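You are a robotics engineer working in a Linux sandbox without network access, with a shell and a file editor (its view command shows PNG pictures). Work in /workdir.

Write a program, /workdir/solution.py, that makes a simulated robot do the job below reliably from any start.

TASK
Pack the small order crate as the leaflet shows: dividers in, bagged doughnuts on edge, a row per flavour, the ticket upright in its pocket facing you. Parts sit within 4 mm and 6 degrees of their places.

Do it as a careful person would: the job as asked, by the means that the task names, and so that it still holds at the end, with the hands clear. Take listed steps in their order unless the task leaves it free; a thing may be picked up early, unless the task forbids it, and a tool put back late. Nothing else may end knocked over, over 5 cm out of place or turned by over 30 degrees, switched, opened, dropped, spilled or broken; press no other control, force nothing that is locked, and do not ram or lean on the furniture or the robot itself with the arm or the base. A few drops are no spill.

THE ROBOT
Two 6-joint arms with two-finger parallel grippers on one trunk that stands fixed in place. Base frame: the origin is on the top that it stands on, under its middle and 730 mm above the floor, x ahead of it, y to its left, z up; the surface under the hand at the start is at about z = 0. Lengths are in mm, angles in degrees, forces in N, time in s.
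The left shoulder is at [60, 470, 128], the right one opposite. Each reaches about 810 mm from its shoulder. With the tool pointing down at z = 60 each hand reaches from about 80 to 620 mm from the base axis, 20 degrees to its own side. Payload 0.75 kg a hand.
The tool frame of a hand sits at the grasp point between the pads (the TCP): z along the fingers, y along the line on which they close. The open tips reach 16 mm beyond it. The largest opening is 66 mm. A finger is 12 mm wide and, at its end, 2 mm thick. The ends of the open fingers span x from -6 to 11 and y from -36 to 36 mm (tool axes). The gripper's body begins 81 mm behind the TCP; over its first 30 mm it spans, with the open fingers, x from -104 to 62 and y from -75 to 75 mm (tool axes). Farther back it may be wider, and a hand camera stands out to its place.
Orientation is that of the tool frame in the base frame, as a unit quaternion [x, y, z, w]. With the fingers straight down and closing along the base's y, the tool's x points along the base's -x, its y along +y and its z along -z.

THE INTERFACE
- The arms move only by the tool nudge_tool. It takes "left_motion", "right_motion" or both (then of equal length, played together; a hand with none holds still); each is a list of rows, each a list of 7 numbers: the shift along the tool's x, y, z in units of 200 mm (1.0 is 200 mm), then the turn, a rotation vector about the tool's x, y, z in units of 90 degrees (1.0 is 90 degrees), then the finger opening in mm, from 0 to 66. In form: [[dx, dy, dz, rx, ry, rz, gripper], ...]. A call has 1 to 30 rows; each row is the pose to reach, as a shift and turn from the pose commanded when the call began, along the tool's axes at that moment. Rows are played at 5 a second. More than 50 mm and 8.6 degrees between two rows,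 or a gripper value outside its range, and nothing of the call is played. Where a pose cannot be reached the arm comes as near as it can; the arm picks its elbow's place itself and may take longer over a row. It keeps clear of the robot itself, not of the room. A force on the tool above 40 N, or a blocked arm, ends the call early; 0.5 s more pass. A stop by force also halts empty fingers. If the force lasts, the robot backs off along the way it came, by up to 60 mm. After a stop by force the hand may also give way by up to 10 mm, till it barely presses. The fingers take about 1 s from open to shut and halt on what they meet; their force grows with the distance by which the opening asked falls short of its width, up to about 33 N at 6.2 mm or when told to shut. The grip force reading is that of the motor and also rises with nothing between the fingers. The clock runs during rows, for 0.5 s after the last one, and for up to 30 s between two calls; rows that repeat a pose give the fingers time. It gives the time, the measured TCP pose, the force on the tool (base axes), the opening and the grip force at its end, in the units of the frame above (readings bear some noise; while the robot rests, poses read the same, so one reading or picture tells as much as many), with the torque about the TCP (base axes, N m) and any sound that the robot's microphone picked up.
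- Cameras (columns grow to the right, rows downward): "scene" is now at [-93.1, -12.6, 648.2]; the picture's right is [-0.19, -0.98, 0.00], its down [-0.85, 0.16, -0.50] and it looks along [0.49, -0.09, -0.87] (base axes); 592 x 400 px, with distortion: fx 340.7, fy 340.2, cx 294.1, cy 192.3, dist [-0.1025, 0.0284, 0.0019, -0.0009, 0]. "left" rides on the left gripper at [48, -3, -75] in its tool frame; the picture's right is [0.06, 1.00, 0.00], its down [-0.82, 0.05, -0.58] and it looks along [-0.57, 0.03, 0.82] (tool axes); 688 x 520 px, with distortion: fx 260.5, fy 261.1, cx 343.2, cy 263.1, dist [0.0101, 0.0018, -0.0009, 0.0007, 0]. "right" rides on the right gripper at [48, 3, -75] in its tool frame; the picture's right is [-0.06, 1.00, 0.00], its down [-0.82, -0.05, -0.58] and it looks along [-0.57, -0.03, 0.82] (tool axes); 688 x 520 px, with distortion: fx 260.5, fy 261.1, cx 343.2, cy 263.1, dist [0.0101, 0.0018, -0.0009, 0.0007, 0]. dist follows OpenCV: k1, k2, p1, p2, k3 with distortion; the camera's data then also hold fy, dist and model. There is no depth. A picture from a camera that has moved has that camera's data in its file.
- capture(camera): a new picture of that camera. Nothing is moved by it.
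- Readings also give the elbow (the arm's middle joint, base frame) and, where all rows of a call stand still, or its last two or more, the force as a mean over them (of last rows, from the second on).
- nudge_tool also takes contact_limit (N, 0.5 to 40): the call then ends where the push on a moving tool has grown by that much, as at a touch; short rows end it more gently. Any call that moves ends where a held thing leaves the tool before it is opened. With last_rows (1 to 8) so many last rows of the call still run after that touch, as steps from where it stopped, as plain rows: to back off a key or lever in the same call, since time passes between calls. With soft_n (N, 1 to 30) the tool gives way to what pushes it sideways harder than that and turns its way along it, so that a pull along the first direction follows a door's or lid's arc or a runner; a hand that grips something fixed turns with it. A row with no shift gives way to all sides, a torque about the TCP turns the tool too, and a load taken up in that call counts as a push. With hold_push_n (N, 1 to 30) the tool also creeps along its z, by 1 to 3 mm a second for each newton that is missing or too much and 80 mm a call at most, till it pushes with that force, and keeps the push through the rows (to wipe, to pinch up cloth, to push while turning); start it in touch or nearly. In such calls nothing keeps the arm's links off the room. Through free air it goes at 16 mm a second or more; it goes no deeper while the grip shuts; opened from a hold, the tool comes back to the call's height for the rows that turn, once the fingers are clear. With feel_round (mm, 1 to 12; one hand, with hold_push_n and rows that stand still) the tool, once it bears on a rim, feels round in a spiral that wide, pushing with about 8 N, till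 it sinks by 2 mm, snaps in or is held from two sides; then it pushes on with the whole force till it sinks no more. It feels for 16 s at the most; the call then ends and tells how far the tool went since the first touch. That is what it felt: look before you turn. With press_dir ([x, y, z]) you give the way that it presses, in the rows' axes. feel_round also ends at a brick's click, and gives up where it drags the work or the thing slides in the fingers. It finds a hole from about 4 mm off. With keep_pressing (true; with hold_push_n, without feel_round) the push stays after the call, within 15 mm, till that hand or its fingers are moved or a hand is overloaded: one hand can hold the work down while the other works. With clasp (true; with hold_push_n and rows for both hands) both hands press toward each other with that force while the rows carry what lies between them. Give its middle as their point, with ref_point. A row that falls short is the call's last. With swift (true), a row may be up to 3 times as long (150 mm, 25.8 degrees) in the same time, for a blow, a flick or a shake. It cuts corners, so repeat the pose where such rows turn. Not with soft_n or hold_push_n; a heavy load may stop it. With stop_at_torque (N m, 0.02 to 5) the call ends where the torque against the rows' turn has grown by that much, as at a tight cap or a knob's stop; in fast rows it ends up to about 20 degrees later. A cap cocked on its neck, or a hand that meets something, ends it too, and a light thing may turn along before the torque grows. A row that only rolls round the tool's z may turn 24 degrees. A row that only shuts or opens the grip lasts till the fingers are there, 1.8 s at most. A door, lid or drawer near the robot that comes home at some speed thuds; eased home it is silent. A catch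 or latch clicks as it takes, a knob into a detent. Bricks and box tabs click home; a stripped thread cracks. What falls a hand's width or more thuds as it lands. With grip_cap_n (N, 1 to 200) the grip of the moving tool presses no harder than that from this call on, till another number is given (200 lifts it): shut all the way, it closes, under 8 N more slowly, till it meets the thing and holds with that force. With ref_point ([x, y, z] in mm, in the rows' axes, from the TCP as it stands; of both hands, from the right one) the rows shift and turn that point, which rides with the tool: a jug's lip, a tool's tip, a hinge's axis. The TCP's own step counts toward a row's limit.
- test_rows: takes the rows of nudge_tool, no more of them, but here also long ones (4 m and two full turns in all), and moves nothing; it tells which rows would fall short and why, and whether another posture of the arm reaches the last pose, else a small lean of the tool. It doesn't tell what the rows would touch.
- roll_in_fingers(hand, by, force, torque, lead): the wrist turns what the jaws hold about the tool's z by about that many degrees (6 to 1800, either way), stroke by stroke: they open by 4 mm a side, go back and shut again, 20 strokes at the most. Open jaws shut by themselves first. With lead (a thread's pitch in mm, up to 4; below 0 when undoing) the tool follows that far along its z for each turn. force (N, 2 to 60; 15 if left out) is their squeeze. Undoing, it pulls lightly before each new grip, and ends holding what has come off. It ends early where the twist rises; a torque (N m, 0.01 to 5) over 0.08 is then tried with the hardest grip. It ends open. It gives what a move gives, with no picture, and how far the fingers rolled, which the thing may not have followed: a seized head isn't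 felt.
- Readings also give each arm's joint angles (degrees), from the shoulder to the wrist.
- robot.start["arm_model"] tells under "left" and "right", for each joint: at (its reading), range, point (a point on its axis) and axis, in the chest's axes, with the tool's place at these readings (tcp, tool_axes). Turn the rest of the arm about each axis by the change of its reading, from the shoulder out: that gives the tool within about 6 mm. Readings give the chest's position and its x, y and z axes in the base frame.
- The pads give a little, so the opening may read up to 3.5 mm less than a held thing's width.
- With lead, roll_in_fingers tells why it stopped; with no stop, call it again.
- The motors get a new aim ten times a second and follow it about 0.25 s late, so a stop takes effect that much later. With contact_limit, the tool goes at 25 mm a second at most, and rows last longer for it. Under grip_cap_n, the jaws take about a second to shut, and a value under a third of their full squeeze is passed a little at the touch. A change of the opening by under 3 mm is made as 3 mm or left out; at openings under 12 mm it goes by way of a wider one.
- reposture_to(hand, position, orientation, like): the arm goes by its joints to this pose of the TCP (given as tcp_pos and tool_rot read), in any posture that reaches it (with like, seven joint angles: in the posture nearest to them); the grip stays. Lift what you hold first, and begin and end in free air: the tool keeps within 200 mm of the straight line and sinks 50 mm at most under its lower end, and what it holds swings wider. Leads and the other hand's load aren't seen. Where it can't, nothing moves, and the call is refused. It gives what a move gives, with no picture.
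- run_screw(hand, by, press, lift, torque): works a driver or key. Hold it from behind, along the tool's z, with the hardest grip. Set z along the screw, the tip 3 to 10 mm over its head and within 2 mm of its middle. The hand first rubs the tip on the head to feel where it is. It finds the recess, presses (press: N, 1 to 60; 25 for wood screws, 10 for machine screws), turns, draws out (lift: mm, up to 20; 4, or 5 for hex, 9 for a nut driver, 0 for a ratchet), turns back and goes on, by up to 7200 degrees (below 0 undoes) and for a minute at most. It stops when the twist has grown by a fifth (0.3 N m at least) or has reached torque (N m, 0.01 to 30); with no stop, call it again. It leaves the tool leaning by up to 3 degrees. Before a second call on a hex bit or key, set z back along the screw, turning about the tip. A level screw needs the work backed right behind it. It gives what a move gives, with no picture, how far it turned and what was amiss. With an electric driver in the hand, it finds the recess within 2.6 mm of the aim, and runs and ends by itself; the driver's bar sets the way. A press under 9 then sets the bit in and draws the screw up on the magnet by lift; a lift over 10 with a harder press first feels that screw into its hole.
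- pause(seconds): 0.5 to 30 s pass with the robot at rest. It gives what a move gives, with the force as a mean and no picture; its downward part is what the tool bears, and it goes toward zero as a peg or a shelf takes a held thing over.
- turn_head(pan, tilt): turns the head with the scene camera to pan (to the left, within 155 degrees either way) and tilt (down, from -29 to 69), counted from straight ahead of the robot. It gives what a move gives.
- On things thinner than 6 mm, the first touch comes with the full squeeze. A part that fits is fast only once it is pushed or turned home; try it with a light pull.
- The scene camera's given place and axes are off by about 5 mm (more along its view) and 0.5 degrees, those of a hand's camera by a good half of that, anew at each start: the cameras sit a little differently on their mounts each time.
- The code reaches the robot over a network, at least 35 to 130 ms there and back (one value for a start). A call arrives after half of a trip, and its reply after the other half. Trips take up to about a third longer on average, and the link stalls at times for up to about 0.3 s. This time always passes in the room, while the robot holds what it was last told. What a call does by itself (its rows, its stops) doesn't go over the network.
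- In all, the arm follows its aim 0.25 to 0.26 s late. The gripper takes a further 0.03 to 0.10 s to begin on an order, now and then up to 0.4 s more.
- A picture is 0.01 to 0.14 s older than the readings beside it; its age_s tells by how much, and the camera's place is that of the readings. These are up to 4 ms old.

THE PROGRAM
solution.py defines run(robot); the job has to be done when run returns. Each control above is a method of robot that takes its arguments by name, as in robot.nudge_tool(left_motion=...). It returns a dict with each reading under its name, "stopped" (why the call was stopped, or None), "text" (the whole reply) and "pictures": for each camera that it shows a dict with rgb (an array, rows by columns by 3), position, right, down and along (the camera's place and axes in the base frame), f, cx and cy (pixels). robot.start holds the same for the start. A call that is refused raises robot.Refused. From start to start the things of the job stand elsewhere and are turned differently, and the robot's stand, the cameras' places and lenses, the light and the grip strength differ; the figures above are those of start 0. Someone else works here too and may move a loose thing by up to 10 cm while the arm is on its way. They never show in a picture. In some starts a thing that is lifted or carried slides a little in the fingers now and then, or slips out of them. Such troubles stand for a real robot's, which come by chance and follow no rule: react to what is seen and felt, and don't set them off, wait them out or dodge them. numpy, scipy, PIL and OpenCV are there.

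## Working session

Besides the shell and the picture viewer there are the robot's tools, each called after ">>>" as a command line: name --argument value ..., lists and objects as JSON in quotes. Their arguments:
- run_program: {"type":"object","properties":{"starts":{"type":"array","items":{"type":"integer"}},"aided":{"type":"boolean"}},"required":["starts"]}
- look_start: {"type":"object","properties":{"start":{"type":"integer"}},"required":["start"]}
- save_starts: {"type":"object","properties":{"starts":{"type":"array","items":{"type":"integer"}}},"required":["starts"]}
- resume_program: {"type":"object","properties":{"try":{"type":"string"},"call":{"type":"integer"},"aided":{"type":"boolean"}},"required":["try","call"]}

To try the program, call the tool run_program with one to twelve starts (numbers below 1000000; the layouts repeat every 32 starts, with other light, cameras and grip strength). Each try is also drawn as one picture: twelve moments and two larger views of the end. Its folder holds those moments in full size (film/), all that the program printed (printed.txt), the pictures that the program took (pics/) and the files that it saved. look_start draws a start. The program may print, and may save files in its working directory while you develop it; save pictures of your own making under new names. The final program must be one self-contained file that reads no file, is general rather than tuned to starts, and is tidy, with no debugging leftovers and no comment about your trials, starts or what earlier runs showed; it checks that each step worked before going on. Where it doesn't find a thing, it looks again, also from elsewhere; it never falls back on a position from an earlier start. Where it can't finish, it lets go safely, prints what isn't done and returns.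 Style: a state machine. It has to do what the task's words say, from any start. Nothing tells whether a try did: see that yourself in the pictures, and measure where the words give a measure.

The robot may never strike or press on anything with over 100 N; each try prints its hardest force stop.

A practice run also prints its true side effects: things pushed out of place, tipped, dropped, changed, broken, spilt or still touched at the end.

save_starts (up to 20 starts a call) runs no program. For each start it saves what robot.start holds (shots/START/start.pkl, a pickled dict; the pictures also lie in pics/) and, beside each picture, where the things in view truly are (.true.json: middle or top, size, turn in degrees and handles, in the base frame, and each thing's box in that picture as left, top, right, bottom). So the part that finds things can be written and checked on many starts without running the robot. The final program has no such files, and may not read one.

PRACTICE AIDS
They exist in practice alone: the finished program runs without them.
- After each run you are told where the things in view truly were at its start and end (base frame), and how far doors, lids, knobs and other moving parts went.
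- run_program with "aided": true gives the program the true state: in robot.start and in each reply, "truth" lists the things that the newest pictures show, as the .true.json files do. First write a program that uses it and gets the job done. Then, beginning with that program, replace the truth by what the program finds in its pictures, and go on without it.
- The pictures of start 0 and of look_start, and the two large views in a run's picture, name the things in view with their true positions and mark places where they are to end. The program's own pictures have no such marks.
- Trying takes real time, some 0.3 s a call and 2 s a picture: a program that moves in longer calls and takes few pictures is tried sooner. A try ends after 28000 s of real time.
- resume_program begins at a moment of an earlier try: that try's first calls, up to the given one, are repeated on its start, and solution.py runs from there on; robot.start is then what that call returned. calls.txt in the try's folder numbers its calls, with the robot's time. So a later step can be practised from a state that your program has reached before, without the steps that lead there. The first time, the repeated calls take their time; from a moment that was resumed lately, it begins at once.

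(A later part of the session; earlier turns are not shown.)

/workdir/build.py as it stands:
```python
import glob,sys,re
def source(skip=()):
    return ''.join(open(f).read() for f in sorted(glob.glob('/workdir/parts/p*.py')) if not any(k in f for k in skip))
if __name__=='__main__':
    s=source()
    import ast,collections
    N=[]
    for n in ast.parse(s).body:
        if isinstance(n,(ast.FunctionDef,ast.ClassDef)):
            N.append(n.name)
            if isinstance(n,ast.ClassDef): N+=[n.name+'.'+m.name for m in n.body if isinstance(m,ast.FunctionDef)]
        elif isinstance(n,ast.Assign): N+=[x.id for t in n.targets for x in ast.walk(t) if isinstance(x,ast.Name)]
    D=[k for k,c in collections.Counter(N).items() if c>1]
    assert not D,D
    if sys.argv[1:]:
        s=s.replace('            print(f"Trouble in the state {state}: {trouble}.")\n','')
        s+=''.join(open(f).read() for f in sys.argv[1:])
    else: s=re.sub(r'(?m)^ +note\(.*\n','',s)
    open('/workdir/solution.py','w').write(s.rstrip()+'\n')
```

>>> run_program --starts '[4,1,9,10,14,17,18,20]' --aided true

```text
start 4: the program ran to its end; ended at 298 s after 110 calls; force stops 0; side effects: none; picture: runs/064_start4/film.png
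truly, at the start (base frame, mm): small order crate middle [369.0, -141.0, 37.0], turned 174.0 degrees; sealed strawberry doughnut middle [108.0, -65.0, 36.0], turned 22.0 degrees; sealed strawberry doughnut middle [499.0, 102.0, 36.0], turned -117.0 degrees; sealed strawberry doughnut middle [354.0, -331.0, 40.0], turned -79.0 degrees; sealed chocolate doughnut middle [156.0, 40.0, 36.0], turned 176.0 degrees; sealed chocolate doughnut middle [160.0, -174.0, 36.0], turned 63.0 degrees; sealed chocolate doughnut middle [133.0, -313.0, 36.0], turned 98.0 degrees; sealed pineapple doughnut middle [358.0, 265.0, 36.0], turned 71.0 degrees; sealed pineapple doughnut middle [298.0, -342.0, 40.0], turned -79.0 degrees; sealed pineapple doughnut middle [370.0, -414.0, 40.0], turned -79.0 degrees; crate divider middle [243.0, -545.0, 46.0], turned -64.0 degrees; crate divider middle [260.0, -581.0, 46.0], turned -64.0 degrees; order ticket middle [275.0, 260.0, 39.0], turned -98.0 degrees; pump barrel middle [448.0, 480.0, 38.0], turned -90.0 degrees; piston middle [448.0, 400.0, 62.0], turned -90.0 degrees; sealed blueberry doughnut middle [426.0, -403.0, 40.0], turned -79.0 degrees
truly, at the end (base frame, mm): small order crate middle [308.0, -141.0, 37.0], turned -90.0 degrees; sealed strawberry doughnut middle [108.0, -65.0, 36.0], turned 22.0 degrees; sealed strawberry doughnut middle [499.0, 102.0, 36.0], turned -117.0 degrees; sealed strawberry doughnut middle [354.0, -331.0, 40.0], turned -79.0 degrees; sealed chocolate doughnut middle [156.0, 40.0, 36.0], turned 176.0 degrees; sealed chocolate doughnut middle [160.0, -174.0, 36.0], turned 63.0 degrees; sealed chocolate doughnut middle [133.0, -313.0, 36.0], turned 98.0 degrees; sealed pineapple doughnut middle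 [358.0, 265.0, 36.0], turned 71.0 degrees; sealed pineapple doughnut middle [298.0, -342.0, 40.0], turned -79.0 degrees; sealed pineapple doughnut middle [370.0, -414.0, 40.0], turned -79.0 degrees; crate divider middle [242.0, -544.0, 46.0], turned -64.0 degrees; crate divider middle [305.0, -99.0, 42.0], turned -90.0 degrees; order ticket middle [275.0, 260.0, 39.0], turned -98.0 degrees; sealed blueberry doughnut middle [426.0, -403.0, 40.0], turned -79.0 degrees; return spring middle [378.0, 400.0, 15.0], turned -90.0 degrees; plunger knob middle [316.0, 400.0, 15.0], turned -90.0 degrees
[41] TROUBLE set_down: injected
true crate [([359.0, -140.0, 37.0], 0, -167.0)]
packed 1

cpu 107

start 1: the program ran to its end; ended at 311 s after 117 calls; force stops 0; side effects: none; picture: runs/064_start1/film.png
truly, at the start (base frame, mm): small order crate middle [221.0, 17.0, 37.0], turned -179.0 degrees; sealed strawberry doughnut middle [62.0, 320.0, 36.0], turned -88.0 degrees; sealed strawberry doughnut middle [454.0, 363.0, 36.0], turned -175.0 degrees; sealed strawberry doughnut middle [298.0, -228.0, 40.0], turned -94.0 degrees; sealed chocolate doughnut middle [51.0, 187.0, 36.0], turned 42.0 degrees; sealed chocolate doughnut middle [422.0, 293.0, 36.0], turned -16.0 degrees; sealed chocolate doughnut middle [98.0, -141.0, 36.0], turned 147.0 degrees; sealed pineapple doughnut middle [278.0, 269.0, 40.0], turned -90.0 degrees; sealed pineapple doughnut middle [53.0, -293.0, 36.0], turned 79.0 degrees; sealed pineapple doughnut middle [418.0, -214.0, 36.0], turned 100.0 degrees; crate divider middle [313.0, -418.0, 46.0], turned -85.0 degrees; crate divider middle [316.0, -458.0, 46.0], turned -85.0 degrees; order ticket middle [255.0, 420.0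, 39.0], turned -104.0 degrees; sealed blueberry doughnut middle [278.0, 185.0, 40.0], turned -90.0 degrees; divider holder middle [315.0, -438.0, 13.0], turned -85.0 degrees; sealed blueberry doughnut middle [349.0, -316.0, 40.0], turned -94.0 degrees
truly, at the end (base frame, mm): small order crate middle [273.0, -21.0, 37.0], turned -90.0 degrees; sealed strawberry doughnut middle [454.0, 363.0, 36.0], turned -175.0 degrees; sealed strawberry doughnut middle [298.0, -228.0, 40.0], turned -94.0 degrees; sealed chocolate doughnut middle [51.0, 187.0, 36.0], turned 42.0 degrees; sealed chocolate doughnut middle [422.0, 293.0, 36.0], turned -16.0 degrees; sealed chocolate doughnut middle [98.0, -141.0, 36.0], turned 147.0 degrees; sealed pineapple doughnut middle [278.0, 275.0, 40.0], turned -93.0 degrees; sealed pineapple doughnut middle [53.0, -293.0, 36.0], turned 79.0 degrees; sealed pineapple doughnut middle [418.0, -214.0, 36.0], turned 100.0 degrees; crate divider middle [313.0, -418.0, 46.0], turned -85.0 degrees; crate divider middle [269.0, 21.0, 42.0], turned -90.0 degrees; order ticket middle [255.0, 420.0, 39.0], turned -104.0 degrees; divider holder middle [315.0, -438.0, 13.0], turned -85.0 degrees; sealed blueberry doughnut middle [349.0, -316.0, 40.0], turned -94.0 degrees; ticket holder middle [255.0, 420.0, 12.0], turned -104.0 degrees; ribbed steel tray middle [295.0, -270.0, 8.0], turned -94.0 degrees
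[43] TROUBLE set_down: injected
true crate [([222.0, 47.0, 45.0], 5, -177.0)]
packed 1

cpu 84

start 9: the program ran to its end; ended at 304 s after 111 calls; force stops 0; side effects: none; picture: runs/064_start9/film.png
truly, at the start (base frame, mm): small order crate middle [237.0, -128.0, 37.0], turned 162.0 degrees; sealed strawberry doughnut middle [383.0, 338.0, 36.0], turned -26.0 degrees; sealed strawberry doughnut middle [514.0, 158.0, 36.0], turned 62.0 degrees; sealed strawberry doughnut middle [450.0, -199.0, 36.0], turned 123.0 degrees; sealed chocolate doughnut middle [147.0, 74.0, 36.0], turned 126.0 degrees; sealed chocolate doughnut middle [455.0, -85.0, 36.0], turned -50.0 degrees; sealed chocolate doughnut middle [157.0, -355.0, 36.0], turned 140.0 degrees; sealed pineapple doughnut middle [183.0, 342.0, 36.0], turned -147.0 degrees; sealed pineapple doughnut middle [463.0, -294.0, 36.0], turned 39.0 degrees; sealed pineapple doughnut middle [373.0, -631.0, 36.0], turned -132.0 degrees; crate divider middle [367.0, -505.0, 46.0], turned -78.0 degrees; crate divider middle [375.0, -544.0, 46.0], turned -78.0 degrees; order ticket middle [292.0, 281.0, 39.0], turned -87.0 degrees; piston middle [448.0, 450.0, 62.0], turned -90.0 degrees; pump barrel middle [448.0, 530.0, 38.0], turned -90.0 degrees; return spring middle [378.0, 450.0, 15.0], turned -90.0 degrees
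truly, at the end (base frame, mm): small order crate middle [194.0, -123.0, 37.0], turned -91.0 degrees; sealed strawberry doughnut middle [383.0, 338.0, 36.0], turned -26.0 degrees; sealed strawberry doughnut middle [514.0, 158.0, 36.0], turned 62.0 degrees; sealed strawberry doughnut middle [450.0, -199.0, 36.0], turned 123.0 degrees; sealed chocolate doughnut middle [147.0, 74.0, 36.0], turned 126.0 degrees; sealed chocolate doughnut middle [455.0, -85.0, 36.0], turned -50.0 degrees; sealed chocolate doughnut middle [157.0, -355.0, 36.0], turned 140.0 degrees; sealed pineapple doughnut middle [183.0, 342.0, 36.0], turned -147.0 degrees; sealed pineapple doughnut middle [463.0, -294.0, 36.0], turned 39.0 degrees; sealed pineapple doughnut middle [373.0, -631.0, 36.0], turned -132.0 degrees; crate divider middle [367.0, -505.0, 46.0], turned -77.0 degrees; crate divider middle [191.0, -82.0, 42.0], turned -91.0 degrees; order ticket middle [292.0, 281.0, 39.0], turned -87.0 degrees; sealed blueberry doughnut middle [385.0, -409.0, 40.0], turned -90.0 degrees; divider holder middle [371.0, -525.0, 13.0], turned -77.0 degrees; plunger knob middle [316.0, 450.0, 15.0], turned -90.0 degrees
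[41] TROUBLE set_down: injected
true crate [([220.0, -167.0, 37.0], 0, -168.0)]
packed 1

cpu 111

start 10: the program ran to its end; ended at 315 s after 113 calls; force stops 0; side effects: none; picture: runs/064_start10/film.png
truly, at the start (base frame, mm): small order crate middle [303.0, -48.0, 37.0], turned -178.0 degrees; sealed strawberry doughnut middle [115.0, -44.0, 36.0], turned 81.0 degrees; sealed strawberry doughnut middle [450.0, 238.0, 36.0], turned 4.0 degrees; sealed strawberry doughnut middle [419.0, -232.0, 36.0], turned -108.0 degrees; sealed chocolate doughnut middle [171.0, 347.0, 36.0], turned 121.0 degrees; sealed chocolate doughnut middle [70.0, 218.0, 36.0], turned -75.0 degrees; sealed chocolate doughnut middle [12.0, -291.0, 36.0], turned 57.0 degrees; sealed pineapple doughnut middle [408.0, 391.0, 36.0], turned 178.0 degrees; sealed pineapple doughnut middle [221.0, -225.0, 40.0], turned -90.0 degrees; sealed pineapple doughnut middle [383.0, -529.0, 36.0], turned 162.0 degrees; crate divider middle [275.0, -393.0, 46.0], turned -90.0 degrees; crate divider middle [274.0, -433.0, 46.0], turned -90.0 degrees; order ticket middle [248.0, 382.0, 39.0], turned -90.0 degrees; piston middle [398.0, 550.0, 62.0], turned -90.0 degrees; sealed blueberry doughnut middle [335.0, -309.0, 40.0], turned -90.0 degrees; divider holder middle [275.0, -413.0, 13.0], turned -90.0 degrees
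truly, at the end (base frame, mm): small order crate middle [264.0, -9.0, 37.0], turned -90.0 degrees; sealed strawberry doughnut middle [115.0, -44.0, 36.0], turned 81.0 degrees; sealed strawberry doughnut middle [450.0, 238.0, 36.0], turned 4.0 degrees; sealed strawberry doughnut middle [419.0, -232.0, 36.0], turned -108.0 degrees; sealed chocolate doughnut middle [171.0, 347.0, 36.0], turned 121.0 degrees; sealed chocolate doughnut middle [70.0, 218.0, 36.0], turned -75.0 degrees; sealed chocolate doughnut middle [12.0, -291.0, 36.0], turned 57.0 degrees; sealed pineapple doughnut middle [408.0, 391.0, 36.0], turned 178.0 degrees; sealed pineapple doughnut middle [221.0, -225.0, 40.0], turned -90.0 degrees; sealed pineapple doughnut middle [383.0, -529.0, 36.0], turned 162.0 degrees; crate divider middle [275.0, -394.0, 46.0], turned -90.0 degrees; crate divider middle [260.0, -51.0, 42.0], turned -90.0 degrees; order ticket middle [248.0, 382.0, 39.0], turned -90.0 degrees; sealed blueberry doughnut middle [335.0, -309.0, 40.0], turned -90.0 degrees; divider holder middle [275.0, -414.0, 13.0], turned -90.0 degrees; ticket holder middle [248.0, 382.0, 12.0], turned -90.0 degrees
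[40] TROUBLE set_down: injected
true crate [([322.0, -2.0, 37.0], 0, -159.0)]
packed 1

cpu 111

start 14: the program ran to its end; ended at 314 s after 120 calls; force stops 0; side effects: none; picture: runs/064_start14/film.png
truly, at the start (base frame, mm): small order crate middle [301.0, -6.0, 37.0], turned 11.0 degrees; sealed strawberry doughnut middle [80.0, 176.0, 36.0], turned 45.0 degrees; sealed strawberry doughnut middle [389.0, 273.0, 40.0], turned 91.0 degrees; sealed strawberry doughnut middle [368.0, -216.0, 40.0], turned -108.0 degrees; sealed chocolate doughnut middle [500.0, 365.0, 36.0], turned -165.0 degrees; sealed chocolate doughnut middle [467.0, 173.0, 36.0], turned -20.0 degrees; sealed chocolate doughnut middle [153.0, -350.0, 36.0], turned 95.0 degrees; sealed pineapple doughnut middle [516.0, 263.0, 36.0], turned 47.0 degrees; sealed pineapple doughnut middle [90.0, -194.0, 36.0], turned 166.0 degrees; sealed pineapple doughnut middle [219.0, -514.0, 36.0], turned -76.0 degrees; crate divider middle [328.0, -402.0, 46.0], turned -90.0 degrees; crate divider middle [328.0, -442.0, 46.0], turned -90.0 degrees; order ticket middle [283.0, 384.0, 39.0], turned -89.0 degrees; piston middle [448.0, 550.0, 62.0], turned -90.0 degrees; return spring middle [378.0, 550.0, 15.0], turned -90.0 degrees; divider holder middle [328.0, -422.0, 13.0], turned -90.0 degrees
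truly, at the end (base frame, mm): small order crate middle [245.0, -3.0, 37.0], turned -91.0 degrees; sealed strawberry doughnut middle [80.0, 176.0, 36.0], turned 45.0 degrees; sealed strawberry doughnut middle [389.0, 274.0, 40.0], turned 97.0 degrees; sealed strawberry doughnut middle [368.0, -216.0, 40.0], turned -108.0 degrees; sealed chocolate doughnut middle [500.0, 365.0, 36.0], turned -165.0 degrees; sealed chocolate doughnut middle [467.0, 173.0, 36.0], turned -20.0 degrees; sealed chocolate doughnut middle [153.0, -350.0, 36.0], turned 95.0 degrees; sealed pineapple doughnut middle [516.0, 263.0, 36.0], turned 47.0 degrees; sealed pineapple doughnut middle [90.0, -194.0, 36.0], turned 166.0 degrees; sealed pineapple doughnut middle [219.0, -514.0, 36.0], turned -76.0 degrees; crate divider middle [240.0, -44.0, 42.0], turned 89.0 degrees; crate divider middle [328.0, -442.0, 46.0], turned -90.0 degrees; order ticket middle [283.0, 384.0, 39.0], turned -89.0 degrees; sealed blueberry doughnut middle [397.0, -313.0, 40.0], turned -108.0 degrees; divider holder middle [328.0, -422.0, 13.0], turned -90.0 degrees; ticket holder middle [283.0, 384.0, 12.0], turned -89.0 degrees
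[42] TROUBLE set_down: injected
true crate [([303.0, 32.0, 46.0], 3, -40.0)]
packed 1

cpu 86

start 17: the program ran to its end; ended at 490 s after 196 calls; force stops 0; side effects: none; picture: runs/064_start17/film.png
truly, at the start (base frame, mm): small order crate middle [209.0, -47.0, 37.0], turned 176.0 degrees; sealed strawberry doughnut middle [216.0, 145.0, 40.0], turned -92.0 degrees; sealed strawberry doughnut middle [402.0, 416.0, 36.0], turned -53.0 degrees; sealed strawberry doughnut middle [402.0, 42.0, 36.0], turned -176.0 degrees; sealed chocolate doughnut middle [49.0, 328.0, 36.0], turned -31.0 degrees; sealed chocolate doughnut middle [356.0, 335.0, 36.0], turned 3.0 degrees; sealed chocolate doughnut middle [396.0, -115.0, 36.0], turned -147.0 degrees; sealed pineapple doughnut middle [97.0, 230.0, 36.0], turned 135.0 degrees; sealed pineapple doughnut middle [75.0, -200.0, 36.0], turned -170.0 degrees; sealed pineapple doughnut middle [80.0, -327.0, 36.0], turned -146.0 degrees; crate divider middle [309.0, -416.0, 46.0], turned -65.0 degrees; crate divider middle [326.0, -452.0, 46.0], turned -65.0 degrees; order ticket middle [251.0, 363.0, 39.0], turned -88.0 degrees; sealed blueberry doughnut middle [273.0, 142.0, 40.0], turned -92.0 degrees; divider holder middle [317.0, -434.0, 13.0], turned -65.0 degrees; ribbed steel tray middle [275.0, 184.0, 8.0], turned -92.0 degrees
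truly, at the end (base frame, mm): small order crate middle [222.0, -36.0, 37.0], turned -90.0 degrees; sealed strawberry doughnut middle [216.0, 145.0, 40.0], turned -92.0 degrees; sealed strawberry doughnut middle [402.0, 42.0, 36.0], turned -176.0 degrees; sealed chocolate doughnut middle [356.0, 335.0, 36.0], turned 3.0 degrees; sealed chocolate doughnut middle [460.0, -310.0, 36.0], turned 0.0 degrees; sealed pineapple doughnut middle [97.0, 230.0, 36.0], turned 135.0 degrees; sealed pineapple doughnut middle [75.0, -200.0, 36.0], turned -170.0 degrees; sealed pineapple doughnut middle [80.0, -327.0, 36.0], turned -146.0 degrees; crate divider middle [309.0, -416.0, 46.0], turned -65.0 degrees; crate divider middle [219.0, 6.0, 42.0], turned -90.0 degrees; order ticket middle [251.0, 363.0, 39.0], turned -88.0 degrees; divider holder middle [317.0, -435.0, 13.0], turned -65.0 degrees; sealed blueberry doughnut middle [335.0, -309.0, 40.0], turned -90.0 degrees; ticket holder middle [251.0, 363.0, 12.0], turned -88.0 degrees; ribbed steel tray middle [278.0, -267.0, 8.0], turned -90.0 degrees
[41] TROUBLE set_down: injected
true crate [([223.0, -55.0, 37.0], 0, -163.0)]
packed 1

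cpu 127

start 18: the program ran to its end; ended at 288 s after 112 calls; force stops 0; side effects: none; picture: runs/064_start18/film.png
truly, at the start (base frame, mm): small order crate middle [239.0, -183.0, 37.0], turned 170.0 degrees; sealed strawberry doughnut middle [187.0, 107.0, 36.0], turned -80.0 degrees; sealed strawberry doughnut middle [456.0, -154.0, 36.0], turned 80.0 degrees; sealed strawberry doughnut middle [381.0, -661.0, 36.0], turned -16.0 degrees; sealed chocolate doughnut middle [429.0, 204.0, 36.0], turned 12.0 degrees; sealed chocolate doughnut middle [113.0, -17.0, 36.0], turned 167.0 degrees; sealed chocolate doughnut middle [472.0, -316.0, 36.0], turned 116.0 degrees; sealed pineapple doughnut middle [466.0, 23.0, 36.0], turned -178.0 degrees; sealed pineapple doughnut middle [148.0, -346.0, 36.0], turned -78.0 degrees; sealed pineapple doughnut middle [328.0, -459.0, 40.0], turned -90.0 degrees; crate divider middle [261.0, -544.0, 46.0], turned -95.0 degrees; crate divider middle [257.0, -584.0, 46.0], turned -95.0 degrees; order ticket middle [193.0, 220.0, 39.0], turned -85.0 degrees; sealed blueberry doughnut middle [385.0, -459.0, 40.0], turned -90.0 degrees; pump barrel middle [448.0, 480.0, 38.0], turned -90.0 degrees; piston middle [448.0, 400.0, 62.0], turned -90.0 degrees
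truly, at the end (base frame, mm): small order crate middle [286.0, -189.0, 37.0], turned -90.0 degrees; sealed strawberry doughnut middle [187.0, 107.0, 36.0], turned -80.0 degrees; sealed strawberry doughnut middle [456.0, -154.0, 36.0], turned 80.0 degrees; sealed strawberry doughnut middle [381.0, -661.0, 36.0], turned -16.0 degrees; sealed chocolate doughnut middle [429.0, 204.0, 36.0], turned 12.0 degrees; sealed chocolate doughnut middle [113.0, -17.0, 36.0], turned 167.0 degrees; sealed chocolate doughnut middle [472.0, -316.0, 36.0], turned 116.0 degrees; sealed pineapple doughnut middle [466.0, 23.0, 36.0], turned -178.0 degrees; sealed pineapple doughnut middle [121.0, -346.0, 36.0], turned -11.0 degrees; sealed pineapple doughnut middle [328.0, -459.0, 40.0], turned -90.0 degrees; crate divider middle [282.0, -147.0, 42.0], turned 90.0 degrees; crate divider middle [258.0, -587.0, 46.0], turned -95.0 degrees; order ticket middle [193.0, 220.0, 39.0], turned -85.0 degrees; sealed blueberry doughnut middle [385.0, -459.0, 40.0], turned -90.0 degrees; return spring middle [378.0, 400.0, 15.0], turned -90.0 degrees; ribbed steel tray middle [328.0, -417.0, 8.0], turned -90.0 degrees
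[42] TROUBLE set_down: injected
true crate [([272.0, -252.0, 47.0], 4, -126.0)]
packed 1

cpu 78

start 20: the program ran to its end; ended at 287 s after 109 calls; force stops 0; side effects: none; picture: runs/064_start20/film.png
truly, at the start (base frame, mm): small order crate middle [252.0, -96.0, 37.0], turned -5.0 degrees; sealed strawberry doughnut middle [146.0, 150.0, 36.0], turned 124.0 degrees; sealed strawberry doughnut middle [458.0, 308.0, 36.0], turned -124.0 degrees; sealed strawberry doughnut middle [454.0, -360.0, 36.0], turned -101.0 degrees; sealed chocolate doughnut middle [254.0, 399.0, 36.0], turned 122.0 degrees; sealed chocolate doughnut middle [371.0, 122.0, 40.0], turned -87.0 degrees; sealed chocolate doughnut middle [361.0, -571.0, 36.0], turned 90.0 degrees; sealed pineapple doughnut middle [461.0, 124.0, 36.0], turned -39.0 degrees; sealed pineapple doughnut middle [447.0, -258.0, 36.0], turned 73.0 degrees; sealed pineapple doughnut middle [139.0, -287.0, 36.0], turned 170.0 degrees; crate divider middle [367.0, -447.0, 46.0], turned -90.0 degrees; crate divider middle [367.0, -487.0, 46.0], turned -90.0 degrees; order ticket middle [174.0, 348.0, 39.0], turned -75.0 degrees; piston middle [448.0, 500.0, 62.0], turned -90.0 degrees; sealed blueberry doughnut middle [385.0, -359.0, 40.0], turned -90.0 degrees; return spring middle [378.0, 500.0, 15.0], turned -90.0 degrees
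truly, at the end (base frame, mm): small order crate middle [196.0, -68.0, 37.0], turned -90.0 degrees; sealed strawberry doughnut middle [146.0, 150.0, 36.0], turned 124.0 degrees; sealed strawberry doughnut middle [458.0, 308.0, 36.0], turned -124.0 degrees; sealed strawberry doughnut middle [454.0, -360.0, 36.0], turned -101.0 degrees; sealed chocolate doughnut middle [254.0, 399.0, 36.0], turned 122.0 degrees; sealed chocolate doughnut middle [371.0, 122.0, 40.0], turned -87.0 degrees; sealed chocolate doughnut middle [361.0, -571.0, 36.0], turned 90.0 degrees; sealed pineapple doughnut middle [461.0, 124.0, 36.0], turned -39.0 degrees; sealed pineapple doughnut middle [447.0, -258.0, 36.0], turned 73.0 degrees; sealed pineapple doughnut middle [139.0, -287.0, 36.0], turned 170.0 degrees; crate divider middle [367.0, -447.0, 46.0], turned -90.0 degrees; crate divider middle [192.0, -109.0, 42.0], turned 90.0 degrees; order ticket middle [174.0, 348.0, 39.0], turned -75.0 degrees; sealed blueberry doughnut middle [385.0, -359.0, 40.0], turned -90.0 degrees; divider holder middle [367.0, -467.0, 13.0], turned -90.0 degrees; ribbed steel tray middle [328.0, -317.0, 8.0], turned -90.0 degrees
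[42] TROUBLE set_down: injected
true crate [([204.0, -42.0, 46.0], 4, -76.0)]
packed 1

cpu 83
```

```bash
cd /workdir && export OMP_NUM_THREADS=1 OPENBLAS_NUM_THREADS=1 && python build.py && wc -l solution.py && grep -n -i -E "note\(|truth|open\(|imwrite|pickle|debug|TODO" solution.py | head; python -c "import ast;ast.parse(open('solution.py').read());import solution;print('ok')"; diff -rq parts parts_v10; grep -n "print(" solution.py
```

```text
2356 solution.py
ok
883:def footprint(body, pose):
939:            heights = np.maximum(heights, footprint(body, pose) * apply(pose, body)[:, 2].max())
1357:        hidden = footprint(crate.kind.body, crate.pose) | footprint(crate.kind.body, shift(x=35) @ crate.pose)
1361:            outline_cells = footprint(crate.kind.body, standing(*GRID[30, 30], yaw))[:61, :61].astype(np.uint8)
2345:        print(f"Not done: {', '.join(missing)}." if missing else "The crate is packed.")
2354:            print(f"Trouble in the state {state}: {trouble}.")
```

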